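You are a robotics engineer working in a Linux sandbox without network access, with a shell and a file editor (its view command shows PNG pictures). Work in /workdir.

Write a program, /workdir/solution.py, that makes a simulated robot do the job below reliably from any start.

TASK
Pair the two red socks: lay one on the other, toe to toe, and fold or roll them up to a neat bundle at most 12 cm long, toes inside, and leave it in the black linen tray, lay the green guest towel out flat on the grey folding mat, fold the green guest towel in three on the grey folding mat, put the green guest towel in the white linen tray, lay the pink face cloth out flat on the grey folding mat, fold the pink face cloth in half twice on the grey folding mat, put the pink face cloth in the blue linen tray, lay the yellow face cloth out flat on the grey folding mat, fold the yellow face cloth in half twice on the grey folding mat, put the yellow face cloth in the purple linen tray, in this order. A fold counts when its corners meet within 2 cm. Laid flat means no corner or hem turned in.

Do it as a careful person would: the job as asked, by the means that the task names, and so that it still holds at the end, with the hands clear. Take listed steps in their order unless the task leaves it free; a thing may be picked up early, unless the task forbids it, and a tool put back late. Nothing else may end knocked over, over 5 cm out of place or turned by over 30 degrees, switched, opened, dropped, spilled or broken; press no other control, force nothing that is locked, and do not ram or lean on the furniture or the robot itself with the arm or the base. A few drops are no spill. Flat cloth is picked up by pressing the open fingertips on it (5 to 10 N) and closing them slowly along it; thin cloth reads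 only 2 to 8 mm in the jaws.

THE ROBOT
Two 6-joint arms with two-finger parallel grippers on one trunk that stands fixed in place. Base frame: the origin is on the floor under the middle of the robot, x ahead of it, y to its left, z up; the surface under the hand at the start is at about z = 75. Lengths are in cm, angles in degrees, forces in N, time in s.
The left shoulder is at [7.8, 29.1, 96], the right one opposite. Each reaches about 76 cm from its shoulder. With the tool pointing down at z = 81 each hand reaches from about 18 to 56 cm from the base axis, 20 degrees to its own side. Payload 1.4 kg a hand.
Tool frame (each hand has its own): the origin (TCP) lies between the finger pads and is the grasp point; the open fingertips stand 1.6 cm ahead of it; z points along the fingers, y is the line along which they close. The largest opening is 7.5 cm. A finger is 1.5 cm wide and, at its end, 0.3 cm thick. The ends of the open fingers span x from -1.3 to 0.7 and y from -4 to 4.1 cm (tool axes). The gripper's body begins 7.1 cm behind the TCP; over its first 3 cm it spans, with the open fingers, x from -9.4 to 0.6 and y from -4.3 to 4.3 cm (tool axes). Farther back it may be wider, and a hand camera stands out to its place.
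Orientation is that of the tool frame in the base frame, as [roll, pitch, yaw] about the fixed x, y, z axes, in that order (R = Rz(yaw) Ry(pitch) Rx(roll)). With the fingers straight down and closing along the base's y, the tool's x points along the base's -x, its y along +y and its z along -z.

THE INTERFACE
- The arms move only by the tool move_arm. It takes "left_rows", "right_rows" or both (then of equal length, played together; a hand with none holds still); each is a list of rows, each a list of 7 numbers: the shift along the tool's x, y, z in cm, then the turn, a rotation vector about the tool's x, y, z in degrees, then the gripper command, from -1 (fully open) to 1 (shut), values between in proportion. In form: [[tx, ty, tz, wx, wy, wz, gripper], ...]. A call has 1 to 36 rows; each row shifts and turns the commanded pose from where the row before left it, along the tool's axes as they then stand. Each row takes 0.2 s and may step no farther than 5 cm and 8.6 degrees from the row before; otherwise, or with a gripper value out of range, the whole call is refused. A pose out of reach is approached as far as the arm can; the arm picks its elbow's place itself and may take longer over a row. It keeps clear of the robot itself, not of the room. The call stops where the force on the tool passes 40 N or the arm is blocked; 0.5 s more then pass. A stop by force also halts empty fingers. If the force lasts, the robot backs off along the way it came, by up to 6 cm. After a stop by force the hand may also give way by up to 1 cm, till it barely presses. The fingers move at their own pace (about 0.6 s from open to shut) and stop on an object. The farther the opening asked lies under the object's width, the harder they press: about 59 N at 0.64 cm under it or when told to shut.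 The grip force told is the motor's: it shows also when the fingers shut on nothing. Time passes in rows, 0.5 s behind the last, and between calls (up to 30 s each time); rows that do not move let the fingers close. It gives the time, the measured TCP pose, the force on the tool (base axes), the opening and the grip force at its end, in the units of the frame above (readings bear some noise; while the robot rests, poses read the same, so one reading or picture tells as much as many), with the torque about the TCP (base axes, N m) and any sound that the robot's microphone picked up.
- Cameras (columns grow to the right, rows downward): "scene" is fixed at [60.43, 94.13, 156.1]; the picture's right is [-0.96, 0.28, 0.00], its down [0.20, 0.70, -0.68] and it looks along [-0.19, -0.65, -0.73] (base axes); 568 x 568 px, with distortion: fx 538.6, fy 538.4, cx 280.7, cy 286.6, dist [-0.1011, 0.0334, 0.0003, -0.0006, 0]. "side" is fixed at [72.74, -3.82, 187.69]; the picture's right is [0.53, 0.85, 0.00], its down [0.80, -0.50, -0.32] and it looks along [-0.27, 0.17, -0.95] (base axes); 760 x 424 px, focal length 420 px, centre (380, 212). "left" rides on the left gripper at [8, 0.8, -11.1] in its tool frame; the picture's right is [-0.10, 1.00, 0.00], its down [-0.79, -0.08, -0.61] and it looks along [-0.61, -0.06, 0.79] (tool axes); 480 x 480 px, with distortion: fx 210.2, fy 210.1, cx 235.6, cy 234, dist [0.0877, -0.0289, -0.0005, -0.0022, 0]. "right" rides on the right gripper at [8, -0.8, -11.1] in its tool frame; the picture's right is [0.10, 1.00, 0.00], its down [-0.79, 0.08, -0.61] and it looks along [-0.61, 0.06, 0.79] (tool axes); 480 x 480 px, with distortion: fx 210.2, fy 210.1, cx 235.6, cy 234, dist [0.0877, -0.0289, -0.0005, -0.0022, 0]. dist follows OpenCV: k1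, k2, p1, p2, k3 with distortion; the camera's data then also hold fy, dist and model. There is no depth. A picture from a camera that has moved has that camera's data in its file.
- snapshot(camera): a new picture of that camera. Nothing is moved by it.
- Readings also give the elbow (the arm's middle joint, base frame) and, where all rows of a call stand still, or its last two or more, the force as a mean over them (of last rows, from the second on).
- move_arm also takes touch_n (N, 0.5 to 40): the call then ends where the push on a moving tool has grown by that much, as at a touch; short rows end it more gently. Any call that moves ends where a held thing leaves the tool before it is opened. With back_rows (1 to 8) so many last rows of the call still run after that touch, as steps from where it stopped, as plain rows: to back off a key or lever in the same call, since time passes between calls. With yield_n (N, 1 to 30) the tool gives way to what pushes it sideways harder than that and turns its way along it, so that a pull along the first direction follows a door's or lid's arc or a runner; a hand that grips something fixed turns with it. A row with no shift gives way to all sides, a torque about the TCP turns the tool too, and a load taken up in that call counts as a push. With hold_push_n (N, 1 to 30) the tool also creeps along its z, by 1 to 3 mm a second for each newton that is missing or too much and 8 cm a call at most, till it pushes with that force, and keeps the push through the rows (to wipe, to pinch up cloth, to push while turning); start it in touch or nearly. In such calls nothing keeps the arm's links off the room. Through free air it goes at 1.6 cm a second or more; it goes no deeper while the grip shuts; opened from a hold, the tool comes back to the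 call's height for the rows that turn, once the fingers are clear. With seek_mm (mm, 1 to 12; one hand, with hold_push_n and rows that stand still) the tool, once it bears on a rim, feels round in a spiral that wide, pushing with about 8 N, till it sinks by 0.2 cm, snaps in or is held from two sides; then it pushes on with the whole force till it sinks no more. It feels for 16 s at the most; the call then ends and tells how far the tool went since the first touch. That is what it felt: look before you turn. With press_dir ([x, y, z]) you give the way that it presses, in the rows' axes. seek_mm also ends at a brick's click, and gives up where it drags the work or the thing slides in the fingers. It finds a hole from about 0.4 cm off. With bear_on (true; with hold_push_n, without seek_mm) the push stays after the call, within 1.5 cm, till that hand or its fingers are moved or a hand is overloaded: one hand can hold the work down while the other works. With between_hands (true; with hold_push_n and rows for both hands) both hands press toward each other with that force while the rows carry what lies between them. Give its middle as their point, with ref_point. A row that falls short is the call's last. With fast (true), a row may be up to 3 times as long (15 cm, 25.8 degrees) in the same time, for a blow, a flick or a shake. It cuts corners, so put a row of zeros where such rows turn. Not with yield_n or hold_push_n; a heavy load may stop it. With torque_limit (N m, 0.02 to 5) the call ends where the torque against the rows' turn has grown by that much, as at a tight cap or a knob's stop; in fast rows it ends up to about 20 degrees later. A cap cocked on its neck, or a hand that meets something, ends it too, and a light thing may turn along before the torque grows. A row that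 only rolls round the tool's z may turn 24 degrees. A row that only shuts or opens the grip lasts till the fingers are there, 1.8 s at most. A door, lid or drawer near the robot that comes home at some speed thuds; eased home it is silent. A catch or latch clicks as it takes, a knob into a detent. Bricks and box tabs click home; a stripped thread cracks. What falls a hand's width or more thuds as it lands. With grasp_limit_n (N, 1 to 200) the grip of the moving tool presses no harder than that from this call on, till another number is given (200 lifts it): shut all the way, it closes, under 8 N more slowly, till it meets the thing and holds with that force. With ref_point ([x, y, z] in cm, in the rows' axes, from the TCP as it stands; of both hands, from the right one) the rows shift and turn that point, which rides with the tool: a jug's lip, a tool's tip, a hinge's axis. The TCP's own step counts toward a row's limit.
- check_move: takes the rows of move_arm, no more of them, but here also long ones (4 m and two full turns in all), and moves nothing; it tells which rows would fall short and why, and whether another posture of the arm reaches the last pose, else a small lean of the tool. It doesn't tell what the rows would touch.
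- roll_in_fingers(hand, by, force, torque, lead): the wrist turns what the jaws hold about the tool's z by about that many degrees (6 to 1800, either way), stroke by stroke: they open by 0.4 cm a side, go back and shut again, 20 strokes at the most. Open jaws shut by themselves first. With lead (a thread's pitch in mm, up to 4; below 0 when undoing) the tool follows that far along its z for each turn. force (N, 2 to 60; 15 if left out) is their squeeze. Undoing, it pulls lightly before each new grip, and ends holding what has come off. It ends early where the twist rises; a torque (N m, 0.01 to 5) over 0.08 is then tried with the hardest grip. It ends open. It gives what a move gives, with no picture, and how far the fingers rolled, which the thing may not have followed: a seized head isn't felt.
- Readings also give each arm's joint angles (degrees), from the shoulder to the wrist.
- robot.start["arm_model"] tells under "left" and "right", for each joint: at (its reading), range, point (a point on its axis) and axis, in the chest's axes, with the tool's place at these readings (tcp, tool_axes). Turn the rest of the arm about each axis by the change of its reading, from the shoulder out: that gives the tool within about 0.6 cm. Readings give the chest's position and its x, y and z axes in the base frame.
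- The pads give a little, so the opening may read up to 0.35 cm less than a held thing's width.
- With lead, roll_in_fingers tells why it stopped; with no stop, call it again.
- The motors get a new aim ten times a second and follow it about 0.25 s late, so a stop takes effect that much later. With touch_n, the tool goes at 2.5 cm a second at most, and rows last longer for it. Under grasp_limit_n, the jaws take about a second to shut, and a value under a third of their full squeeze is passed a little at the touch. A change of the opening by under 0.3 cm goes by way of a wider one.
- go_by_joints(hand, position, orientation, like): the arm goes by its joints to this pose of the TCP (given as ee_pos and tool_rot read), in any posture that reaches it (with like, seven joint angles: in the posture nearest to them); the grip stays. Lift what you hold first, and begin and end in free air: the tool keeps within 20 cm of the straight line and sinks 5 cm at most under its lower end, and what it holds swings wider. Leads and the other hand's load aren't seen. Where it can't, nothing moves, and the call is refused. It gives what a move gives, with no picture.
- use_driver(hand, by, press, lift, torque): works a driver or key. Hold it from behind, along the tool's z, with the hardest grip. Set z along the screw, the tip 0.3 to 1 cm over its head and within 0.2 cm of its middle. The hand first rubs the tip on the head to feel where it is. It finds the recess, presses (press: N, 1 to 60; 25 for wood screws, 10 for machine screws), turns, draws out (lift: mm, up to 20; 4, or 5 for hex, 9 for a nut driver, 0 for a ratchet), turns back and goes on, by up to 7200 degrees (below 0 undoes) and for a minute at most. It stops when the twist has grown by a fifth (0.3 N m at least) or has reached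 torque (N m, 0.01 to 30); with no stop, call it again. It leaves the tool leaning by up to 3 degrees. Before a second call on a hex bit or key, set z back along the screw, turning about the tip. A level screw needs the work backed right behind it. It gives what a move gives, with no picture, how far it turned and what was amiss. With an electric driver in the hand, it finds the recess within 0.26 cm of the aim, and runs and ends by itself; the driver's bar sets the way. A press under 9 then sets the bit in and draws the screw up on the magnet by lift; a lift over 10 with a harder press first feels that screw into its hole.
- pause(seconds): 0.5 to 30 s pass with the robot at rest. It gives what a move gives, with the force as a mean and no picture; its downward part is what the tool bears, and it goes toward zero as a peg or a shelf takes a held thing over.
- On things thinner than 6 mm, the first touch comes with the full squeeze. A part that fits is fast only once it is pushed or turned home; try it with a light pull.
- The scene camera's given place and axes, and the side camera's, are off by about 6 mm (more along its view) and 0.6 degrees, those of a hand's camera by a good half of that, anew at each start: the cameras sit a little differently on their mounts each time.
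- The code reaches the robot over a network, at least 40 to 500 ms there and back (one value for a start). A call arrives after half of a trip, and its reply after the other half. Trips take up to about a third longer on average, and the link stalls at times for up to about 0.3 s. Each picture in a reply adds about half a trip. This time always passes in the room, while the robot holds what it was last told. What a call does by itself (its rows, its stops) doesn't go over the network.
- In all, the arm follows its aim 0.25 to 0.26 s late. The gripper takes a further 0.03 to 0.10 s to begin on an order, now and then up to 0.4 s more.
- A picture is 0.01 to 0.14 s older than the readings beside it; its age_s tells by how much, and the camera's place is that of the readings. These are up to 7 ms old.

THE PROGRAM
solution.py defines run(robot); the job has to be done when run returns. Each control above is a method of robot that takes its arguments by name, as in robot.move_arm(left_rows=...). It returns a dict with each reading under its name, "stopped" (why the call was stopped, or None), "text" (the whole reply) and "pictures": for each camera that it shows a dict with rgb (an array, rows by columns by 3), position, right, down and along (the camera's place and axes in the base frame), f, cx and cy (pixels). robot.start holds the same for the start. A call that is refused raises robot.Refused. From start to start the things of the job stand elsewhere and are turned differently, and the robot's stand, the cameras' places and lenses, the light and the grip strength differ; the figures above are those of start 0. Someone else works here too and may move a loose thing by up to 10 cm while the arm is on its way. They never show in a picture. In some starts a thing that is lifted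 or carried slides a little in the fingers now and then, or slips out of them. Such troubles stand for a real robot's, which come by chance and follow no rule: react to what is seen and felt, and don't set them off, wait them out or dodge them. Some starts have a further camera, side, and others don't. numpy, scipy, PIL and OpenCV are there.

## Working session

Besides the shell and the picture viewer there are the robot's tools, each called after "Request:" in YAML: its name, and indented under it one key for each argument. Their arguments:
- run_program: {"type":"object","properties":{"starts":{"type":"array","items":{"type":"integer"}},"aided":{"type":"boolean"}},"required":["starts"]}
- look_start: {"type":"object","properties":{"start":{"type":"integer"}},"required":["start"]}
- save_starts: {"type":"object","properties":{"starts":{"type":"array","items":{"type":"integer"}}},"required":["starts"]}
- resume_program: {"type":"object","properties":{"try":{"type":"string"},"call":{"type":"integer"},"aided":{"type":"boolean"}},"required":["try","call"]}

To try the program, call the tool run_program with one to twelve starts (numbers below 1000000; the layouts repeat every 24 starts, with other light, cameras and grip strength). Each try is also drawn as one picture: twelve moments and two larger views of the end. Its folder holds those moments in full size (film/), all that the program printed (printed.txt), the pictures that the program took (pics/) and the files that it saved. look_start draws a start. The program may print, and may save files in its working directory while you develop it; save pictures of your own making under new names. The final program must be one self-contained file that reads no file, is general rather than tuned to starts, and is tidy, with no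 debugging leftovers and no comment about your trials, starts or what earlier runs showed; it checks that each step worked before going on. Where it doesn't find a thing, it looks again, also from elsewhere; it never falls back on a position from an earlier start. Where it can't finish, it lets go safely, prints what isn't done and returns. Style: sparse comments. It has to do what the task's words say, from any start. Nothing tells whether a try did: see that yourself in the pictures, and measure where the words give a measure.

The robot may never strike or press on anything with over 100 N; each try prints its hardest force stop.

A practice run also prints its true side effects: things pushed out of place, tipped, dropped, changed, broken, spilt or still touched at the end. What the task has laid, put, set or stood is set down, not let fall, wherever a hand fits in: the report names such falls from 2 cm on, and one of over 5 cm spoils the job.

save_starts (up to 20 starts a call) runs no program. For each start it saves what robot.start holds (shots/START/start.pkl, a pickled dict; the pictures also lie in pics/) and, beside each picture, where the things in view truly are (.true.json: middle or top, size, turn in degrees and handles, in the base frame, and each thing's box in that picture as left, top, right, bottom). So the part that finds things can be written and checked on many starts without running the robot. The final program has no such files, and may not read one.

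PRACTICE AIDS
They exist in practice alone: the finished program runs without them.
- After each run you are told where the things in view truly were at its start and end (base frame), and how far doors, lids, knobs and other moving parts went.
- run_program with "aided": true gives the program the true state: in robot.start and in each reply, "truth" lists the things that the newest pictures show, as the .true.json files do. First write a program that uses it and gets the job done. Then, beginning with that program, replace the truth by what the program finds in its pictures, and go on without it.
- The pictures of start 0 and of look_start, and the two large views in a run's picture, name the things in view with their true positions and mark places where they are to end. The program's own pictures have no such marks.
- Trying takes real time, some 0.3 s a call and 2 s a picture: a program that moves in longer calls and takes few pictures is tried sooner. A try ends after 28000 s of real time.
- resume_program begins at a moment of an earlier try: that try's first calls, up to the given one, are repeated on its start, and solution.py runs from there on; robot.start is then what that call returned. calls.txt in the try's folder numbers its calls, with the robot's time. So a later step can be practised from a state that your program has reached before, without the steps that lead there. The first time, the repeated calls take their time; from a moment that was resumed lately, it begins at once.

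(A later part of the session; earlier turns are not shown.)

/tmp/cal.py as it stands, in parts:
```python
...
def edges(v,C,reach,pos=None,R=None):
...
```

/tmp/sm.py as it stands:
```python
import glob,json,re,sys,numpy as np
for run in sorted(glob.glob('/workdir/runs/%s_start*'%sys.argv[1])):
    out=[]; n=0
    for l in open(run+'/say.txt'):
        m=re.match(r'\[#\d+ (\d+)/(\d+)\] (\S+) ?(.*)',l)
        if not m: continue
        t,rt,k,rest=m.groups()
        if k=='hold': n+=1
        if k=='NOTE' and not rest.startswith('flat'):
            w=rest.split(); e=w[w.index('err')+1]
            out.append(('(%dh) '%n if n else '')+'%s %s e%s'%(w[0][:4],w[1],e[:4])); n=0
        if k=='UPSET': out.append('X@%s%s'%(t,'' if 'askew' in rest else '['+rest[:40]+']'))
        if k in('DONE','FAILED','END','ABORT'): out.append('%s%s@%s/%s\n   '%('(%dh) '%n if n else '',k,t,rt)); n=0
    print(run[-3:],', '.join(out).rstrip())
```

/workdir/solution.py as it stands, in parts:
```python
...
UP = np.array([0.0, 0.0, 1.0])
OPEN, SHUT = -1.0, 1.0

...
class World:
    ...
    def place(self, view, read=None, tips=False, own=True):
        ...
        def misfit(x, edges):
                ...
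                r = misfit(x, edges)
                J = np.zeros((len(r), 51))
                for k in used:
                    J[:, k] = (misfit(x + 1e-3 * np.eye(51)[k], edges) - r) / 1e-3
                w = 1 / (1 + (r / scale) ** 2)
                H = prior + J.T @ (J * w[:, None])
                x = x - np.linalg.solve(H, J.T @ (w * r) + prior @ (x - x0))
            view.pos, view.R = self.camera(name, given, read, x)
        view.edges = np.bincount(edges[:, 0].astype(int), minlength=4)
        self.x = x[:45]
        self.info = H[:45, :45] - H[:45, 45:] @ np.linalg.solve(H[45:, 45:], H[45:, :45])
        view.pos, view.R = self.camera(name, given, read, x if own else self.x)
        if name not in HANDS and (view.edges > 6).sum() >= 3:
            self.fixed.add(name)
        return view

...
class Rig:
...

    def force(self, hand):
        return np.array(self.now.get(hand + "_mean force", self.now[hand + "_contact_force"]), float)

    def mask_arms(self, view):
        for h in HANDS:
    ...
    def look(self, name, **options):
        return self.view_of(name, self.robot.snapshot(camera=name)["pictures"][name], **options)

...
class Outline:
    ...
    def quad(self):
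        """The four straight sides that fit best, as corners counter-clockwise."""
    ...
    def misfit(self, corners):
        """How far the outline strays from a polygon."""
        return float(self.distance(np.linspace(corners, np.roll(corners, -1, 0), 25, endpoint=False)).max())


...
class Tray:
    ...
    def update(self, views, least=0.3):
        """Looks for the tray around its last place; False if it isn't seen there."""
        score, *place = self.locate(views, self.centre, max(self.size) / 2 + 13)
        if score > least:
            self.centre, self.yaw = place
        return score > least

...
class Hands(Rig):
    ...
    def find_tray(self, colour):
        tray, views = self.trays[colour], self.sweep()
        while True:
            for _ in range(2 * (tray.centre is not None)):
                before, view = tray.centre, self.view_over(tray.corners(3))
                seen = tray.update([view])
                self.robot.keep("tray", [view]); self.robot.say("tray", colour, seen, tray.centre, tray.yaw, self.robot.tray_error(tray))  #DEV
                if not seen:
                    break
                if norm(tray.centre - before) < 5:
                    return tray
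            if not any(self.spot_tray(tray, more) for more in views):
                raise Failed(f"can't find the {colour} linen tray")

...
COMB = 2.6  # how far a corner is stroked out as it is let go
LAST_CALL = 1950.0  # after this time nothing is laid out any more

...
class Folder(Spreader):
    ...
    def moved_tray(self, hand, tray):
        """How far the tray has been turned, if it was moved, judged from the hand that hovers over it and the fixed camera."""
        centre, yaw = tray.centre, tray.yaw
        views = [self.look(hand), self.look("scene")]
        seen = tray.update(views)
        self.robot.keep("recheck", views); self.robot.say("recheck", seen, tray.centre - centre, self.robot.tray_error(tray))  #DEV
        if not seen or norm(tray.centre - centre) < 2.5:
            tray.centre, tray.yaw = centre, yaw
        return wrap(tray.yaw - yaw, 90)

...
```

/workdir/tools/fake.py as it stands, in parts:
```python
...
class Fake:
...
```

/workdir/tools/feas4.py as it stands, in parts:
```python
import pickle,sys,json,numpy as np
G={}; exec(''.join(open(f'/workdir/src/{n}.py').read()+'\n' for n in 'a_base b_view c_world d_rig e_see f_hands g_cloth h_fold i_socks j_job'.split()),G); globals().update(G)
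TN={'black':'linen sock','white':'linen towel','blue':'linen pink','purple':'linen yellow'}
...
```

```bash
cd /workdir; cat src/e_see.py; cat tools/fake.py; python3 -c "import pyflakes" 
```

```text
# ---------------------------------------------------------------- shapes

CLOTH_Z = 75.7
STEP = 0.25  # spacing of an outline's points


def cross(a, b):
    return a[..., 0] * b[..., 1] - a[..., 1] * b[..., 0]


def line_through(pts):
    mid = pts.mean(0)
    along = np.linalg.svd(pts - mid, full_matrices=False)[2][0]
    return mid, along * (1 if along @ (pts[-1] - pts[0]) >= 0 else -1)


def meeting(a, b):
    return a[0] + a[1] * cross(b[0] - a[0], b[1]) / (cross(a[1], b[1]) + 1e-9)


def likeness(ch, colour):
    """1 at the colour, -1 at any other; cloth says nothing about the mat or tray under it."""
    own = TINT_TABLE[TINT_NAMES.index("grey" if colour in GREYS else colour)]
    ways = [own - t for t in TINT_TABLE if (t != own).any()]
    like = np.clip(np.min([1 + (ch[..., :2] - own) @ w * (2 / (w @ w)) for w in ways], 0), -1, 1)
    if colour in GREYS:
        like = np.minimum(like, np.interp(ch[..., 2], *GREYS[colour]))
    if colour in CLOTH_COLOURS:
        return like
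    return like * ~np.isin(nearest_tint(ch)[0], [TINT_NAMES.index(name) for name in CLOTH_COLOURS])


class Patch:
    """A square of the table from above: over 0 where it has the colour, under 0 where not, 0 where unseen."""

    def __init__(self, views, colour, centre, half, z=CLOTH_Z, cell=0.2):
        self.origin, self.cell, self.views, self.colour, self.z = centre - half, cell, views, colour, z
        grid = raised(self.origin + cell * np.indices((round(2 * half / cell) + 1,) * 2).transpose(1, 2, 0), z)
        total, shade, weight = np.zeros((3,) + grid.shape[:2])
        for view in views:
            uv = view.project(grid)
            ch = sample(view.ch, uv)
            w = (sample(view.free, uv) > 0.99) * (view.K[0, 0] * (view.pos[2] - z) / ((grid - view.pos) ** 2).sum(-1)) ** 6
            total, shade, weight = total + w * likeness(ch, colour), shade + w * ch[..., 2], weight + w
        self.seen = weight > 0
        self.value, self.shade = ((a / np.maximum(weight, 1e-12)).astype(np.float32) for a in (total, shade))

    def at(self, pts, layer=None):
        return sample(self.value if layer is None else layer, ((pts - self.origin) / self.cell)[..., ::-1])

    def outlines(self, least=12.0):
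        """The pieces of that colour, largest first."""
        disc = cv2.getStructuringElement(cv2.MORPH_ELLIPSE, (3, 3))
        mask = cv2.morphologyEx((cv2.GaussianBlur(self.value, (0, 0), 0.6) > 0.02).astype(np.uint8), cv2.MORPH_OPEN, disc)
        labels, count = ndimage.label(mask)
        sizes = np.bincount(labels.ravel())[1:] * self.cell ** 2
        return [Outline(self, ndimage.binary_fill_holes(labels == k + 1)) for k in np.argsort(-sizes) if sizes[k] > least]

    def fit_rectangle(self, size, yaws, middle=0.15):
        """Score up to 1, centre and yaw of the rectangle whose border parts the colour best from the rest."""
        n, best = math.ceil((math.hypot(*size) / 2 + 2) / self.cell), (-2.0,)
        grid = self.cell * (np.indices((2 * n + 1,) * 2).transpose(1, 2, 0) - n)
        for yaw in yaws:
            out = (np.abs(grid @ rot([0, 0, yaw])[:2, :2]) - np.divide(size, 2)).max(-1)
            kernel = np.interp(out, (-2.5, -1.5, -0.2, 0.2, 1.2, 2.0), (middle, 1, 1, -1, -1, 0)).astype(np.float32)
            score = cv2.filter2D(self.value, -1, kernel / np.abs(kernel).sum(), borderType=cv2.BORDER_CONSTANT)
            place = self.origin + self.cell * np.array(np.unravel_index(score.argmax(), score.shape))
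            best = max(best, (float(score.max()), place, yaw), key=lambda b: b[0])
        return best

    def shift_to(self, close, point, radius=4.5, reach=3.0):
        """How far what lies around `point` has moved in a closer look, and how much is then left unexplained."""
        around = np.mgrid[-radius:radius + 0.1:0.3, -radius:radius + 0.1:0.3].reshape(2, -1).T
        around = around[np.linalg.norm(around, axis=1) < radius] + point
        shifts = np.mgrid[-reach:reach + 0.01:0.15, -reach:reach + 0.01:0.15].reshape(2, -1).T
        now, before = np.clip(2 * close.at(around), -1, 1), np.clip(2 * self.at(around - shifts[:, None]), -1, 1)
        off = (np.abs(now) * (now - before) ** 2).sum(1) / (4 * np.abs(now).sum() + 1e-6)
        k = (off + 0.006 * (shifts ** 2).sum(1)).argmin()
        return shifts[k], off[k]


class Corner:
    """A point where an outline turns sharply outward."""

    def __init__(self, outline, i):
        P = np.roll(outline.pts, -i, 0)
        lines = [line_through(side) for side in (P[-3:-13:-1], P[3:13])]
        apex = meeting(*lines)
        self.point = P[0] + (apex - P[0]) * min(1.0, 0.3 / (norm(apex - P[0]) + 1e-6))
        self.out = heading(lines[1][1]) + (heading(lines[0][1]) - heading(lines[1][1])) % 360 / 2 + 180
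        self.angle = (heading(P[-6] - P[0]) - heading(P[6] - P[0])) % 360
        self.run = min(STEP * int(np.argmax(np.r_[np.abs(cross(way[3:60] - mid, along)) > 0.5, True]))
                       for way, (mid, along) in zip((P[::-1], P), lines))
        near = outline.cells[np.linalg.norm(outline.cells - self.point, axis=1) < 3.5]
        near = near[outline.distance(near) > 0.4]
        self.ripple = float(outline.patch.at(near, outline.patch.shade).std()) if len(near) > 6 else 0.3

    def chance(self, expected):
        """Of being one of the cloth's own corners: those are sharp, smooth, straight-sided and where they were left."""
        off = min((norm(self.point - p) for p in expected), default=99.0)
        odds = (3.06 * math.exp(-(off / 3) ** 2) - 1.75 * np.clip(self.angle - 92, 0, 70) / 20
                - 0.87 * math.log(self.ripple + 0.02) + 1.06 * math.log(self.run + 1) - 1.7)
        return 1 / (1 + math.exp(-odds))


class Outline:
    """The border of a piece, counter-clockwise."""

    def __init__(self, patch, mask):
        self.patch, self.cells = patch, patch.origin + patch.cell * np.argwhere(mask)
        self.area, self.centre = len(self.cells) * patch.cell ** 2, self.cells.mean(0)
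        hidden = np.pad(~patch.seen, 1, constant_values=True)
        self.hidden = patch.origin + patch.cell * np.argwhere(mask & ndimage.binary_dilation(hidden, iterations=2)[1:-1, 1:-1])
        ring = max(cv2.findContours(mask.astype(np.uint8), cv2.RETR_EXTERNAL, cv2.CHAIN_APPROX_NONE)[0], key=len)
        ring = ndimage.gaussian_filter1d(patch.origin + patch.cell * ring[:, 0, ::-1], 1.0, axis=0, mode="wrap")
        ring = ring[::1 if cross(ring, np.roll(ring, -1, 0)).sum() > 0 else -1]
        ring = np.r_[ring, ring[:1]]
        run = np.r_[0, np.cumsum(np.linalg.norm(np.diff(ring, axis=0), axis=1))]
        marks = np.linspace(0, run[-1], max(48, round(run[-1] / STEP)), endpoint=False)
        self.pts = np.stack([np.interp(marks, run, ring[:, k]) for k in range(2)], 1)

    def corners(self):
        P, turn = self.pts, 0
        for k in (4, 9):
            a, b = P - np.roll(P, k, 0), np.roll(P, -k, 0) - P
            turn = turn + np.degrees(np.arctan2(cross(a, b), (a * b).sum(1))) / 2
        peaks = np.flatnonzero((turn == ndimage.maximum_filter1d(turn, 13, mode="wrap")) & (turn > 30))
        return [Corner(self, i) for i in peaks]

    def distance(self, pts):
        return np.linalg.norm(np.asarray(pts)[..., None, :] - self.pts, axis=-1).min(-1)

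    def length(self):
        return max(cv2.minAreaRect(self.pts.astype(np.float32))[1])

    def quad(self):
        """The four straight sides that fit best, as corners counter-clockwise."""
        (x, y), size, yaw = cv2.minAreaRect(self.pts.astype(np.float32))
        corners = rectangle(vec(x, y), yaw, size)
        for reach in (2.0, 0.7):
            lines = []
            for a, b in zip(corners, np.roll(corners, -1, 0)):
                along, rel = unit(b - a), self.pts - a
                t = rel @ along / (norm(b - a) + 1e-6)
                near = (t > 0.08) & (t < 0.92) & (np.abs(cross(along, rel)) < reach)
                line = line_through(self.pts[near][np.argsort(t[near])]) if near.sum() > 0.4 * norm(b - a) / STEP > 2 else None
                lines.append(line or (a, along))
            corners = np.array([meeting(lines[k - 1], lines[k]) for k in range(4)])
        return corners

    def misfit(self, corners):
        """How far the outline strays from a polygon."""
        return float(self.distance(np.linspace(corners, np.roll(corners, -1, 0), 25, endpoint=False)).max())


def sides(corners):
    return np.linalg.norm(np.roll(corners, -1, 0) - corners, axis=1)


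def outward(corners):
    """The outward normal of each side."""
    return (np.roll(corners, -1, 0) - corners)[:, ::-1] * [1, -1] / sides(corners)[:, None]


def side_facing(corners, way):
    return int((outward(corners) @ way).argmax())


def off_square(corners, size):
    """How far a quad's sides and diagonals are from those of a rectangle of that size."""
    lengths = min(np.abs(np.roll(sides(corners), k) - np.tile(size, 2)).max() for k in (0, 1))
    return max(lengths, abs(norm(corners[0] - corners[2]) - norm(corners[1] - corners[3])) / 2)


class Sock:
    """A flat sock: the middles of toe, bend and cuff, and the ways that foot and leg point."""

    def __init__(self, outline):
        self.outline, P, cells = outline, outline.pts, outline.cells
        span = np.linalg.norm(P[:, None] - P, axis=-1)
        i, j = np.unravel_index(span.argmax(), span.shape)
        chord, mid = unit(P[j] - P[i]), (P[i] + P[j]) / 2

        def beyond(point, way):
            t = (cells - point) @ way
            return cells[t > min(2.8, np.quantile(t, 0.8))]

        limbs = [beyond(mid, s * chord) for s in (1, -1)]
        for _ in range(2):
            lines = [line_through(limb) for limb in limbs]
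            lines = [(m, way * np.sign(way @ (m - mid))) for m, way in lines]
            self.bend = meeting(*lines) if abs(cross(lines[0][1], lines[1][1])) > 0.25 else outline.centre
            limbs = [beyond(self.bend, way) for _, way in lines]
        ends = []
        for limb, (m, way) in zip(limbs, lines):
            t = (limb - m) @ way
            last = limb[t > t.max() - 3].mean(0)
            ends.append(((t > t.max() - 1.3).sum(), last + way * (t.max() - (last - m) @ way), way))
        (_, self.toe, self.foot), (_, self.cuff, self.leg) = sorted(ends, key=lambda e: e[0])
        self.length = norm(self.toe - self.bend) + norm(self.cuff - self.bend)


class Tray:
    def __init__(self, colour, size):
        self.colour, self.size, self.centre, self.yaw = colour, size, None, 0.0

    def locate(self, views, centre, half):
        """Score, centre and yaw; only the tray's footprint has its colour at the heights of both rim and table."""
        rim, foot = (Patch(views, self.colour, centre, half, z, 0.5 if half > 40 else 0.25) for z in (RIM_Z, TABLE_Z + 0.3))
        rim.value = np.minimum(rim.value, foot.value)
        rim.value[:max(0, round((PLATE[0] - rim.origin[0]) / rim.cell))] = 0
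        yaw = rim.fit_rectangle(self.size, range(-90, 90, 6) if self.size[0] != self.size[1] else range(-45, 45, 6))[2]
        return rim.fit_rectangle(self.size, yaw + np.arange(-4, 5.0))

    def update(self, views, least=0.3):
        """Looks for the tray around its last place; False if it isn't seen there."""
        score, *place = self.locate(views, self.centre, max(self.size) / 2 + 13)
        if score > least:
            self.centre, self.yaw = place
        return score > least

    def corners(self, grow=0.0):
        return rectangle(self.centre, self.yaw, np.add(self.size, 2 * grow))

    def beyond(self, pts):
        """How far points lie outside the rim; below 0 inside."""
        return (np.abs((pts - self.centre) @ rot([0, 0, self.yaw])[:2, :2]) - np.divide(self.size, 2)).max(-1)
"""dry run of solution.py against a kinematic stand-in with paper-like cloth, to catch crashes"""
import sys,os,json,pickle,time,numpy as np,cv2
from scipy.spatial.transform import Rotation
s=int(sys.argv[1]); G={}
os.system(f'rm -rf /tmp/dry_start{s}'); os.makedirs(f'/tmp/dry_start{s}',exist_ok=True); os.chdir(f'/tmp/dry_start{s}')
exec(open('/workdir/solution.py').read(),G)
H=G['HANDS']; unit=G['unit']; toward=G['toward']
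def rgb(t,g=130): t=G['TINTS'][t] if isinstance(t,str) else t; return [min(255,(g+4)*np.exp(t[0])-4),g,min(255,(g+4)*np.exp(t[1])-4)]
def fill(poly):
    lo=poly.min(0)-1; m=np.zeros((400,400),np.uint8); cv2.fillPoly(m,[np.round((poly-lo)/0.15).astype(np.int32)],1)
    return np.argwhere(m)[:,::-1]*0.15+lo
class Fake:
    class Refused(Exception): pass
    def __init__(self):
        self.start=d=pickle.load(open(f'/workdir/shots/{s}/start.pkl','rb'))
        self.T=T=json.load(open(f'/workdir/shots/{s}/pics/000_scene.true.json'))['things']
        self.P={h:(np.array(d[h+'_ee_pos']),Rotation.from_euler('xyz',d[h+'_tool_rot'],degrees=True).as_matrix()) for h in H}; self.t=0; self.d=dict(d)
        self.C=[]; self.hold={}; self.rays={}
        for t in T:
            if 'own_corners' not in t: continue
            oc=np.array(t['own_corners'])[:,:2]; c=np.array(t['corners'])[:,:2]
            if 'sock' in t['name']:
                n=np.array(t['neck'][:2]); toe=oc[0]; f=unit(oc[1]-oc[0]); w=np.array([f[1],-f[0]])
                poly=np.array([toe+w*2,toe+f*3+w*4,oc[1],oc[2],oc[3],n,toe+f*2-w*1.5])
            else: poly=cv2.convexHull(oc.astype(np.float32))[:,0].astype(float)
            self.C.append(dict(t=t,pts=np.r_[oc,fill(poly)],col=t['name'].split()[0]))
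        self.mat=[t for t in T if 'mat' in t['name']][0]
        for n in d['pictures']: d['pictures'][n]=self.render(n)
        d['truth']=self.truth()
    def truth(self):
        for c in self.C: c['t']['own_corners']=np.c_[c['pts'][:4],[75.6]*4].tolist()
        return json.loads(json.dumps(self.T))
    def tip(self,h): p,R=self.P[h]; return (p+1.6*R[:,2])
    def move_arm(self,**kw):
        r=dict(self.d); r['text']='time_s'; r['pictures']={}; r['stopped']=None; rel={}
        for h in H:
            for row in kw.get(h+'_rows',[]):
                p,R=self.P[h]; k=3 if kw.get('fast') else 1
                assert np.linalg.norm(row[:3])<=5*k and np.linalg.norm(row[3:6])<=8.6*k and -1<=row[6]<=1
                p=p+R@row[:3]; R=R@G['rot'](row[3:6]); self.P[h]=p,R; tp=self.tip(h)
                if row[6]>0.85 and h not in self.hold and tp[2]<77:
                    d=[np.linalg.norm(c['pts']-tp[:2],axis=1).min() for c in self.C]; ks=[k for k in range(len(d)) if d[k]<1.5]
                    if ks: self.hold[h]=(ks,tp,G['heading'](R[:2,1]))
                if row[6]<0.85 and h in self.hold: rel[h]=self.hold.pop(h)+(tp,G['heading'](R[:2,1]))
                r[h+'_finger_gap']=max(0.5*(h in self.hold),(1-row[6])*3.75); r[h+'_gripper_force']=9.0*(row[6]>0.85)
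                q=G['inverse'](h,p,R); sl=np.minimum(q-G['LIMITS'][:,0],G['LIMITS'][:,1]-q).min()
                if sl<-4: print('slack',h,sl.round(),p.round(0),self.t)
            p,R=self.P[h]; r[h+'_ee_pos']=p; r[h+'_tool_rot']=Rotation.from_matrix(R).as_euler('xyz',degrees=True)
        if rel: self.release(list(rel.values()))
        self.t+=0.8+0.2*max(len(v) for k,v in kw.items() if k.endswith('_rows') and isinstance(v,list)); r['time_s']=self.t; self.d=r; r['truth']=self.truth()
        return r
    def release(self,rel):
        a=np.mean([x[1][:2] for x in rel],0); b=np.mean([x[3][:2] for x in rel],0)
        f=sys._getframe(); names={}
        while f: names[f.f_code.co_name]=f.f_locals; f=f.f_back
        for k in rel[0][0]:
            c=self.C[k]; P=c['pts']
            if 'pinch' in names: continue
            if 'turn_over' in names and any(np.linalg.norm(g.spot.haul) for g in names['turn_over']['grips'].values()):
                gs=list(names['turn_over']['grips'].values()); a=np.mean([g.spot.point for g in gs],0)+gs[0].spot.haul; P=P+gs[0].spot.haul; u=unit(b-a); t=(P-(a+b)/2)@u; c['pts']=P-2*np.minimum(t,0)[:,None]*u
            elif 'lay_doubled' in names:
                n=names['lay_doubled']; q=G['rectangle'](n['far']-[13.3,0],np.random.uniform(-2,2),(26.6,25.2)); c['pts']=np.r_[q[[0]],q[[0,3]]-[14,0],q[[3]],fill(q)]
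            elif 'spread' in names:
                size=(25.2,39.3) if c['col']=='green' else (24.5,24.5)
                q=G['rectangle'](b+[size[0]/2-2,0],np.random.uniform(-3,3),size); c['pts']=np.r_[q,fill(q)]
            elif 'drape' in names and c['col']!='red':
                t=names['drape']['tail']; u=unit(b-t); n=G['perp'](u); q=np.array([t,(t+b)/2+8*n,b+2*u,(t+b)/2-6*n]); c['pts']=np.r_[q,fill(q)]
            elif 'turn_over' in names:
                u=unit(b-a); a=a-u*0+np.mean([g.spot.point-g.tip[:2] for g in names['turn_over']['grips'].values()],0); t=(P-(a+b)/2)@u; c['pts']=P-2*np.minimum(t,0)[:,None]*u
            else:
                th=rel[0][4]-rel[0][2] if len(rel)==1 else G['heading'](rel[0][3]-rel[1][3])-G['heading'](rel[0][1]-rel[1][1])
                gs=[names[n]['grips'] for n in('spread','lay_in','stack') if n in names]
                if gs: a=np.mean([g.spot.point for g in gs[0].values()],0)
                c['pts']=(P-a)@G['rot']([0,0,th])[:2,:2].T+b
    def render(self,camera):
        p=dict(self.start['pictures'][camera])
        if camera in self.P:
            p0=np.array(self.start[camera+'_ee_pos']); R0=Rotation.from_euler('xyz',self.start[camera+'_tool_rot'],degrees=True).as_matrix(); q,R=self.P[camera]; D=R@R0.T
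            p['position']=q+D@(p['position']-p0)
            for k in ('right','down','along'): p[k]=D@p[k]
        v=G['View'](camera,p); h,w=p['rgb'].shape[:2]
        if camera not in self.rays: self.rays[camera]=v.ideal(np.indices((w,h)).T.reshape(-1,2))
        d=self.rays[camera]@v.R.T; xy=(v.pos+d*((75.4-v.pos[2])/np.minimum(d[:,2],-1e-3))[:,None])[:,:2]
        tex=np.zeros((1200,700,3),np.uint8); tex[:]=rgb('wood'); pix=lambda x:np.round((x-[-10,-100])/0.16).astype(np.int32)
        cv2.fillPoly(tex,[pix(G['rectangle'](np.array(self.mat['top'][:2]),self.mat['yaw'],self.mat['size']))],rgb('grey'))
        for t in self.T:
            if t['name'].startswith('linen'):
                col={'sock':rgb('grey',25),'towel':rgb('grey',220),'pink':rgb('blue'),'yellow':rgb('purple',90)}[t['name'].split()[1]]
                cv2.fillPoly(tex,[pix(G['rectangle'](np.array(t['top'][:2]),t['yaw'],np.array(t['size'])+0.6))],col)
        for c in self.C:
            m=np.zeros(tex.shape[:2],np.uint8); q=np.clip(pix(c['pts']),0,[699,1199]); m[q[:,1],q[:,0]]=1
            tex[cv2.morphologyEx(m,cv2.MORPH_CLOSE,np.ones((3,3),np.uint8))>0]=rgb(c['col'],70 if c['col']=='red' else 130)
        p['rgb']=cv2.remap(tex,((xy-[-10,-100])/0.16).reshape(h,w,2).astype(np.float32),None,cv2.INTER_LINEAR)
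        return p
    def snapshot(self,camera):
        self.t+=0.4
        return {'pictures':{camera:self.render(camera)},'text':'','truth':self.truth(),'time_s':self.t}
if __name__=='__main__':
    G['View'].fingertips=lambda self,g:g; G['CYCLES']=int(os.environ.get('CYCLES',2)); G['LAST']=float(os.environ.get('LAST',0))
    t0=time.process_time(); G['run'](Fake()); L=[l[:150] for l in open('say.txt').read().split('\n') if any(w in l for w in (sys.argv[2].split(',') if len(sys.argv)>2 else ['PLAN','UPSET','DONE','FAIL','Error','END','ABORT','stack','Failed']))]; print('\n'.join(L[:60])); print('cpu',time.process_time()-t0)Traceback (most recent call last):
  File "<string>", line 1, in <module>
    import pyflakes
ModuleNotFoundError: No module named 'pyflakes'
```

```bash
cd /workdir; cat > tools/final.py <<'EOF'
import ast,re
parts=[''.join(l for l in open(f'/workdir/src/{n}.py') if '#DEV' not in l).strip('\n') for n in 'a_base b_view c_world d_rig e_see f_hands g_cloth h_fold i_socks j_job'.split()]
s='"""Pairs the socks, folds the towel and the face cloths, and puts each into its tray."""\n\n'+'\n\n\n'.join(parts)+'\n'
def rep(a,b):
    global s
    assert s.count(a)==1,(a,s.count(a)); s=s.replace(a,b)
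rep('OPEN, SHUT = -1.0, 1.0','OPEN = -1.0')
rep('''    def force(self, hand):
        return np.array(self.now.get(hand + "_mean force", self.now[hand + "_contact_force"]), float)

''','')
rep('''                seen = tray.update([view])
                if not seen:
''','''                if not tray.update([view]):
''')
rep('''        views = [self.look(hand), self.look("scene")]
        seen = tray.update(views)
        if not seen or''','''        if not tray.update([self.look(hand), self.look("scene")]) or''')
rep('''        view.edges = np.bincount(edges[:, 0].astype(int), minlength=4)
''','')
rep('(view.edges > 6).sum() >= 3','(np.bincount(edges[:, 0].astype(int), minlength=4) > 6).sum() >= 3')
rep('labels, count = ndimage.label(mask)','labels = ndimage.label(mask)[0]')
open('/workdir/solution.py','w').write(s)
t=ast.parse(s)
names={}
for n in ast.walk(t):
    if isinstance(n,ast.Name) and isinstance(n.ctx,ast.Load): names[n.id]=1
    if isinstance(n,ast.Attribute) and isinstance(n.ctx,ast.Load): names[n.attr]=1
for n in ast.walk(t):
    if isinstance(n,(ast.FunctionDef,ast.ClassDef)) and n.name not in names and n.name not in('run','__init__'): print('unused def',n.name)
    if isinstance(n,ast.Attribute) and isinstance(n.ctx,ast.Store) and n.attr not in names: print('unused attr',n.attr)
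    if isinstance(n,ast.Name) and isinstance(n.ctx,ast.Store) and n.id not in names and n.id!='_': print('unused name',n.id)
    if isinstance(n,ast.FunctionDef):
        L={m.id for m in ast.walk(n) if isinstance(m,ast.Name) and isinstance(m.ctx,ast.Load)}
        S={m.id for m in ast.walk(n) if isinstance(m,ast.Name) and isinstance(m.ctx,ast.Store)}|{a.arg for a in n.args.args}
        if S-L-{'_','self'}: print('unused in',n.name,S-L-{'_','self'})
print(len(s.split('\n')),'lines; robot uses:',sorted(set(re.findall(r'robot\.(\w+)',s))), 'longest',max(map(len,s.split('\n'))))
EOF
python3 tools/final.py; grep -n "truth\|open(\|DEV\|trial\|pickle" solution.py; export OMP_NUM_THREADS=1
(timeout 200 python3 tools/fake.py 0 > /tmp/f0.txt 2>&1 &) ; timeout 200 python3 tools/fake.py 5 > /tmp/f5.txt 2>&1; sleep 3; tail -n 12 /tmp/f0.txt /tmp/f5.txt
```

```text
unused def on_plane
unused in stow_bundle {'cost'}
1807 lines; robot uses: ['Refused', 'move_arm', 'snapshot', 'start'] longest 149
==> /tmp/f0.txt <==
Stopped: the time has run out over the pink face cloth. Not done: folding the pink face cloth and putting it in the blue tray; folding the yellow face cloth and putting it in the purple tray.
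Traceback (most recent call last):
  File "/workdir/tools/fake.py", line 100, in <module>
    t0=time.process_time(); G['run'](Fake()); L=[l[:150] for l in open('say.txt').read().split('\n') if any(w in l for w in (sys.argv[2].split(',') if len(sys.argv)>2 else ['PLAN','UPSET','DONE','FAIL','Error','END','ABORT','stack','Failed']))]; print('\n'.join(L[:60])); print('cpu',time.process_time()-t0)
                                                                  ~~~~^^^^^^^^^^^
FileNotFoundError: [Errno 2] No such file or directory: 'say.txt'

==> /tmp/f5.txt <==
Stopped: the time has run out over the pink face cloth. Not done: folding the pink face cloth and putting it in the blue tray; folding the yellow face cloth and putting it in the purple tray.
Traceback (most recent call last):
  File "/workdir/tools/fake.py", line 100, in <module>
    t0=time.process_time(); G['run'](Fake()); L=[l[:150] for l in open('say.txt').read().split('\n') if any(w in l for w in (sys.argv[2].split(',') if len(sys.argv)>2 else ['PLAN','UPSET','DONE','FAIL','Error','END','ABORT','stack','Failed']))]; print('\n'.join(L[:60])); print('cpu',time.process_time()-t0)
                                                                  ~~~~^^^^^^^^^^^
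FileNotFoundError: [Errno 2] No such file or directory: 'say.txt'
```

```bash
cd /workdir; export OMP_NUM_THREADS=1
cat > /tmp/fk.py <<'EOF'
import sys
src=open('/workdir/tools/fake.py').read().split("if __name__")[0].replace('/workdir/solution.py',sys.argv[2]).replace('/tmp/dry_start','/tmp/dry'+sys.argv[3]+'_start')
exec(src)
G['View'].fingertips=lambda self,g:g; G['LAST_CALL']=900
F=Fake()
def init(self,m): print('UPSET',m,round(F.t))
G['Upset'].__init__=init
ex=G['Shape'].excess
def excess(self,o):
    q=o.quad(); print('  shape',self.size,self.layers,'misfit %.2f off %.2f'%(o.misfit(q),G['off_square'](q,self.size)),G['sides'](q).round(1),round(F.t)); return ex(self,o)
G['Shape'].excess=excess
G['run'](F)
EOF
python3 - <<'EOF'
parts=[''.join(l for l in open(f'/workdir/src_042/{n}.py') if '#DEV' not in l) for n in 'a_base b_view c_world d_rig e_see f_hands g_cloth h_fold i_socks j_job'.split()]
open('/tmp/old.py','w').write('\n\n'.join(parts))
EOF
(timeout 200 python3 /tmp/fk.py 0 /tmp/old.py a > /tmp/f0.txt 2>&1 &) ; timeout 200 python3 /tmp/fk.py 0 /workdir/solution.py b > /tmp/f5.txt 2>&1; sleep 4; head -n 40 /tmp/f0.txt /tmp/f5.txt
```

```text
==> /tmp/f0.txt <==

==> /tmp/f5.txt <==
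  shape (26.3, 25.5) 2 misfit 0.35 off 1.55 [24.1 24.8 24.5 24.9] 164
UPSET the green guest towel lies askew 164
  shape (26.3, 25.5) 2 misfit 0.28 off 1.63 [24.4 24.7 24.2 25. ] 229
UPSET the green guest towel lies askew 229
  shape (26.3, 25.5) 2 misfit 0.36 off 1.59 [24.5 24.7 24.4 24.8] 295
UPSET the green guest towel lies askew 295
  shape (26.3, 25.5) 2 misfit 0.42 off 1.67 [24.6 24.5 24.9 24.4] 362
UPSET the green guest towel lies askew 362
  shape (26.3, 25.5) 2 misfit 0.40 off 1.55 [24.8 24.2 25.1 24.6] 428
UPSET the green guest towel lies askew 428
  shape (26.3, 25.5) 2 misfit 0.49 off 1.39 [24.5 24.9 24.2 25. ] 493
  shape (26.1, 13.2) 3 misfit 0.38 off 1.62 [12.7 24.7 12.9 24.5] 524
UPSET the green guest towel lies askew 524
  shape (26.3, 25.5) 2 misfit 0.26 off 1.51 [24.8 24.6 24.8 24.3] 592
  shape (26.1, 13.2) 3 misfit 0.47 off 1.72 [24.4 12.6 24.6 13.1] 624
UPSET the green guest towel lies askew 624
  shape (26.3, 25.5) 2 misfit 0.30 off 1.62 [24.3 24.7 24.4 24.7] 691
  shape (26.1, 13.2) 3 misfit 0.33 off 1.54 [12.7 24.6 12.7 24.6] 722
  shape (26.1, 13.4) 3 misfit 0.34 off 1.69 [12.8 24.6 12.5 24.4] 753
  shape (26.1, 13.4) 3 misfit 0.34 off 1.69 [12.8 24.6 12.5 24.4] 753
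  shape (25.5, 12.2) 2 misfit 1.68 off 1.09 [11.9 25.6 13.  24.4] 816
UPSET the pink face cloth lies askew 816
  shape (25.5, 12.2) 2 misfit 1.64 off 1.24 [11.9 25.4 13.  24.3] 880
UPSET the pink face cloth lies askew 880
  shape (25.5, 12.2) 2 misfit 1.46 off 1.20 [11.9 25.5 13.  24.3] 940
  shape (12.8, 12.8) 4 misfit 0.84 off 0.56 [12.2 12.7 12.7 12.2] 958
  shape (12.8, 12.8) 4 misfit 0.89 off 0.56 [12.3 12.7 12.7 12.2] 993
UPSET the pink face cloth isn't in its tray 993
Stopped: the time has run out over the pink face cloth. Not done: folding the pink face cloth and putting it in the blue tray; folding the yellow face cloth and putting it in the purple tray.
```

```bash
sleep 5; cat /tmp/f0.txt | head -40; pgrep -af fk.py; cd /workdir; timeout 60 python3 /tmp/sm.py 042 2>/dev/null | grep -i -n "green" | head -40; ls runs/042_start192; grep -h "green" runs/042_start*/say.txt | grep -i "noted\|stage\|NOTE" | head -50 | cut -c1-220
```

```text
  shape (26.3, 25.5) 2 misfit 0.35 off 1.43 [24.9 24.8 24.9 25. ] 165
  shape (26.1, 13.2) 3 misfit 0.42 off 1.49 [24.7 12.6 24.6 13.6] 196
UPSET the green guest towel lies askew 196
  shape (26.3, 25.5) 2 misfit 0.37 off 1.51 [24.7 24.8 25.  24.8] 262
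UPSET the green guest towel lies askew 262
  shape (26.3, 25.5) 2 misfit 0.46 off 1.51 [24.6 24.8 24.9 24.9] 329
UPSET the green guest towel lies askew 329
  shape (26.3, 25.5) 2 misfit 0.32 off 1.46 [24.7 24.8 24.9 24.9] 395
  shape (26.1, 13.2) 3 misfit 0.28 off 1.68 [24.5 12.9 24.4 13.5] 423
UPSET the green guest towel lies askew 423
  shape (26.3, 25.5) 2 misfit 0.48 off 1.49 [24.7 24.8 24.7 24.8] 491
  shape (26.1, 13.2) 3 misfit 0.29 off 1.74 [24.5 12.8 24.4 13.3] 522
UPSET the green guest towel lies askew 522
  shape (26.3, 25.5) 2 misfit 0.40 off 1.53 [24.6 24.8 24.9 24.8] 589
  shape (26.1, 13.2) 3 misfit 0.32 off 1.77 [24.3 12.9 24.6 13.3] 620
UPSET the green guest towel lies askew 620
  shape (26.3, 25.5) 2 misfit 0.22 off 1.61 [24.5 24.9 25.  24.7] 687
  shape (26.1, 13.2) 3 misfit 0.42 off 1.66 [12.8 24.4 13.6 24.7] 718
  shape (26.1, 13.4) 3 misfit 0.28 off 1.72 [12.9 24.4 13.2 24.7] 749
  shape (26.1, 13.4) 3 misfit 0.28 off 1.72 [12.9 24.4 13.2 24.7] 749
  shape (25.5, 12.2) 2 misfit 1.67 off 1.28 [11.9 25.6 12.9 24.2] 812
UPSET the pink face cloth lies askew 812
  shape (25.5, 12.2) 2 misfit 1.62 off 1.18 [12.  25.6 13.  24.3] 873
UPSET the pink face cloth lies askew 873
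  shape (25.5, 12.2) 2 misfit 1.53 off 1.27 [12.1 25.7 12.8 24.2] 932
  shape (12.8, 12.8) 4 misfit 1.35 off 0.63 [12.2 12.6 12.7 12.3] 950
UPSET the pink face cloth lies askew 950
Stopped: the time has run out over the pink face cloth. Not done: folding the pink face cloth and putting it in the blue tray; folding the yellow face cloth and putting it in the purple tray.
29:   , (9h) agai -0.59 eNone, part -0.46 e1.37, thir -0.5 e2.15, stow -0.61 e2.31, X@474[the green guest towel isn't in its tray], (14h) part -0.58 e1.1, thir 0.11 e3.13, stow -1.1 e2.26, DONE@967/4086
39:   , (3h) part -0.23 e1.22, thir 0.45 e2.39, X@276, (20h) part -0.61 e1.26, thir 0.72 e4.75, stow 0.31 e3.38, X@1009[the green guest towel isn't in its tray], (6h) part -0.66 e0.41, thir 1.34 e4.08, stow 2.36 e4.03, X@1340, (4h) ABORT@1469/5702
calls.txt
film
film.png
known.pkl
log.pkl
pics
printed.txt
res.jsonl
say.txt
solution.py
v
```

```bash
cd /workdir; grep -n "def noted" -A14 src/dev.py | cut -c1-260; grep -h "green" runs/042_start*/say.txt | cut -c1-200 | grep -v "^.*flat\|PLAN" | head -60
```

```text
85:    def noted(self,stage,linen,outline,flaw,shape):
86-        name='again' if self.again else self.stage_name(stage,linen); self.again=False
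87-        self.note(name,linen,outline,round(flaw,2),size=shape.size)
88-    def planned(self,stage,linen,outline,cost,grips,way):
89-        stage=self.stage_name(stage,linen)
90-        self.say('PLAN',stage,cost,list(grips or ()),way,{k:v[1] for k,v in self.V.items()})
91-        self.plan=dict(colour=linen.colour,q0=outline.quad(),C0=self.true(linen.name),way=way,cost=cost,k0=self.k,grips={h:(g.spot.point,g.spot.ends,g.out) for h,g in (grips or {}).items()})
92-    def note(self,stage,linen,outline,verdict=None,**more):
93-        q=outline.quad(); C=self.true(linen.name); err=None; t=self.T.get(linen.name,{})
94-        if C is not None and stage not in('flat','again'):
95-            err=fold_error({'stowed':'third' if linen.colour=='green' else 'quarter'}.get(stage,stage.split('_')[-1]),C,q)
96-        self.say('NOTE',stage,verdict,sides(q),'misfit',outline.misfit(q),'off',off_square(q,more.get('size',linen.size)),'err',err,t.get('lies_open'),t.get('top_z'),C)
97-        tray=self.rig.trays[linen.tray]
98-        self.result(what=stage,name=linen.name,C=C,quad=q,misfit=outline.misfit(q),err=err,verdict=verdict,open=t.get('lies_open'),top=t.get('top_z'),
99-                    tray=(tray.centre,tray.yaw),F=self.true(linen.name,'corners'),**(self.plan if stage!='flat' else {}),**more)
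[#176 394/2449] UPSET the green guest towel lies askew
[#314 740/3659] DONE folding the green guest towel and putting it in the white tray
[#146 338/2279] DONE folding the green guest towel and putting it in the white tray
[#155 390/2189] DONE folding the green guest towel and putting it in the white tray
[#140 312/2090] UPSET the green guest towel lies askew
[#363 834/3807] DONE folding the green guest towel and putting it in the white tray
[#167 435/2454] DONE folding the green guest towel and putting it in the white tray
[#145 317/2048] DONE folding the green guest towel and putting it in the white tray
[#200 474/2595] UPSET the green guest towel isn't in its tray
[#403 967/4086] DONE folding the green guest towel and putting it in the white tray
[#121 271/1961] UPSET the green guest towel lies askew
[#231 550/3032] DONE folding the green guest towel and putting it in the white tray
[#109 276/1933] UPSET the green guest towel lies askew
[#384 1009/4165] UPSET the green guest towel isn't in its tray
[#502 1340/5154] UPSET the green guest towel lies askew
[#130 339/2470] DONE folding the green guest towel and putting it in the white tray
```

```bash
cd /workdir; grep -h "NOTE part\|NOTE third" runs/042_start*/say.txt | cut -c1-125 | sort -k3,4 | head -50
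```

```text
[#103 267/2185] NOTE part -0.62 [24.7,27.1,25.7,26.3] misfit 0.58 off 0.79 err 1.15 0.68 77.8 [[28.2,25.7,76.2],[53.4,26.0,75
[#106 237/1826] NOTE part -0.29 [24.7,25.5,26.2,26.5] misfit 0.8 off 1.21 err 0.6 0.67 77.3 [[49.7,16.6,75.6],[24.9,15.6,75.6
[#118 263/1835] NOTE part -0.58 [26.2,25.0,26.7,25.8] misfit 0.62 off 0.51 err 1.43 0.69 77.5 [[25.1,-3.3,77.0],[48.6,-2.4,76
[#118 272/2007] NOTE part -0.35 [24.5,27.4,25.5,26.3] misfit 0.38 off 1.15 err 1.17 0.67 77.3 [[24.0,15.8,75.7],[49.3,15.6,75
[#126 283/1970] NOTE part -0.1 [26.5,24.8,27.2,26.7] misfit 0.91 off 1.4 err 1.74 0.7 77.1 [[52.2,-0.7,76.1],[27.0,-2.3,76.2]
[#126 321/1951] NOTE part -0.65 [26.3,25.0,25.4,26.1] misfit 0.42 off 0.85 err 1.02 0.68 77.4 [[48.8,-13.7,77.4],[24.1,-13.2,
[#136 355/2159] NOTE part -0.72 [26.8,26.2,26.2,24.9] misfit 0.48 off 0.73 err 1.21 0.69 77.1 [[51.2,24.4,75.6],[26.2,24.8,76
[#147 332/2198] NOTE part -0.76 [24.8,26.4,26.0,25.8] misfit 0.44 off 0.68 err 1.12 0.69 77.2 [[26.3,16.1,76.0],[51.7,15.5,75
[#171 411/2367] NOTE part -0.46 [25.0,26.6,26.3,26.6] misfit 0.74 off 0.9 err 1.37 0.68 77.4 [[50.8,20.8,75.6],[25.8,20.2,76.
[#203 478/2790] NOTE part -0.67 [24.9,26.6,26.1,26.6] misfit 0.53 off 0.59 err 1.72 0.69 77.8 [[26.0,1.2,77.3],[50.3,0.8,77.8
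[#285 678/3441] NOTE part -0.34 [24.5,26.6,26.7,26.1] misfit 0.83 off 1.16 err 1.41 0.68 77.4 [[50.8,16.1,75.6],[26.2,15.0,76
[#335 775/3622] NOTE part 0.11 [26.2,27.9,24.7,27.9] misfit 0.38 off 1.61 err 1.91 0.72 77.1 [[49.2,-0.2,76.3],[25.4,-1.1,76.
[#357 940/3997] NOTE part -0.61 [26.0,25.0,26.5,26.1] misfit 0.59 off 0.6 err 1.26 0.68 77.6 [[24.1,-20.9,76.3],[48.3,-22.5,7
[#375 898/3887] NOTE part -0.58 [26.2,26.4,25.7,24.6] misfit 0.58 off 0.92 err 1.1 0.66 77.6 [[51.3,7.4,76.8],[27.2,7.4,77.6]
[#476 1270/4872] NOTE part -0.66 [26.3,25.7,24.9,26.4] misfit 0.51 off 0.84 err 0.41 0.67 77.5 [[48.7,-22.3,77.5],[24.3,-23.0
[#96 234/1800] NOTE part -0.23 [26.8,25.1,24.7,25.2] misfit 0.44 off 1.27 err 1.22 0.63 77.2 [[26.3,-35.9,75.6],[51.4,-34.7,7
[#109 276/1933] NOTE third 0.45 [26.8,13.3,24.4,13.0] misfit 1.02 off 1.75 err 2.39 0.34 78.5 [[26.8,-21.8,75.6],[51.7,-18.7,
[#117 300/2309] NOTE third -0.19 [26.3,14.0,26.0,12.1] misfit 1.03 off 1.11 err 3.01 0.33 78.6 [[29.5,-1.5,77.5],[53.5,1.2,78
[#121 271/1961] NOTE third 1.23 [27.3,10.7,26.4,12.2] misfit 0.8 off 2.53 err 4.26 0.31 79.2 [[50.9,-10.3,78.5],[27.9,-10.2,7
[#132 290/1937] NOTE third -0.63 [13.0,25.7,13.4,26.4] misfit 0.62 off 0.36 err 2.74 0.35 79.1 [[25.3,-3.5,76.8],[48.3,-3.5,7
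[#133 306/2138] NOTE third -0.7 [26.4,13.3,26.4,12.9] misfit 0.55 off 0.34 err 2.21 0.35 78.8 [[25.5,-10.1,78.8],[50.2,-8.7,7
[#140 312/2090] NOTE third 1.08 [10.8,26.2,14.1,27.0] misfit 0.74 off 2.38 err 2.77 0.33 79.0 [[53.5,0.1,75.7],[29.0,0.9,78.3
[#140 355/2065] NOTE third -0.62 [13.1,26.7,13.1,25.6] misfit 0.58 off 0.68 err 3.23 0.35 78.5 [[48.8,-12.5,77.8],[24.3,-13.1
[#152 394/2298] NOTE third -0.19 [13.2,26.9,12.1,26.5] misfit 0.69 off 1.11 err 3.21 0.33 79.1 [[47.0,-1.8,79.1],[23.5,-3.1,7
[#161 362/2310] NOTE third -0.83 [26.2,13.2,26.3,13.2] misfit 0.42 off 0.27 err 2.5 0.35 78.7 [[27.2,-8.9,77.6],[51.3,-9.0,78
[#185 441/2474] NOTE third -0.5 [26.9,14.0,26.7,12.8] misfit 0.7 off 0.8 err 2.15 0.35 78.7 [[50.6,-4.2,78.2],[25.6,-5.8,77.7
[#218 517/2913] NOTE third -0.42 [26.9,13.3,26.4,13.4] misfit 0.83 off 0.79 err 4.19 0.36 78.5 [[26.2,0.5,77.6],[50.2,-0.5,77
[#299 707/3543] NOTE third -0.42 [26.9,13.5,25.7,12.7] misfit 0.83 off 0.85 err 3.65 0.33 78.9 [[51.9,-8.9,78.9],[27.6,-11.9,
[#350 808/3719] NOTE third 0.4 [25.4,14.0,26.7,14.9] misfit 0.72 off 1.7 err 3.56 0.38 78.4 [[49.3,-0.7,76.2],[25.3,0.4,77.7]
[#370 972/4072] NOTE third 0.72 [11.2,27.3,11.4,25.9] misfit 0.77 off 2.02 err 4.75 0.3 79.5 [[23.4,-18.0,77.6],[47.5,-19.2,7
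[#390 933/3973] NOTE third 0.11 [12.9,25.7,11.8,27.2] misfit 0.59 off 1.41 err 3.13 0.32 78.4 [[51.1,4.0,77.6],[26.5,4.6,77.8
[#489 1309/5019] NOTE third 1.34 [15.8,24.5,12.8,27.2] misfit 1.06 off 2.64 err 4.08 0.37 79.0 [[47.5,-11.1,76.1],[23.9,-9.6,
```

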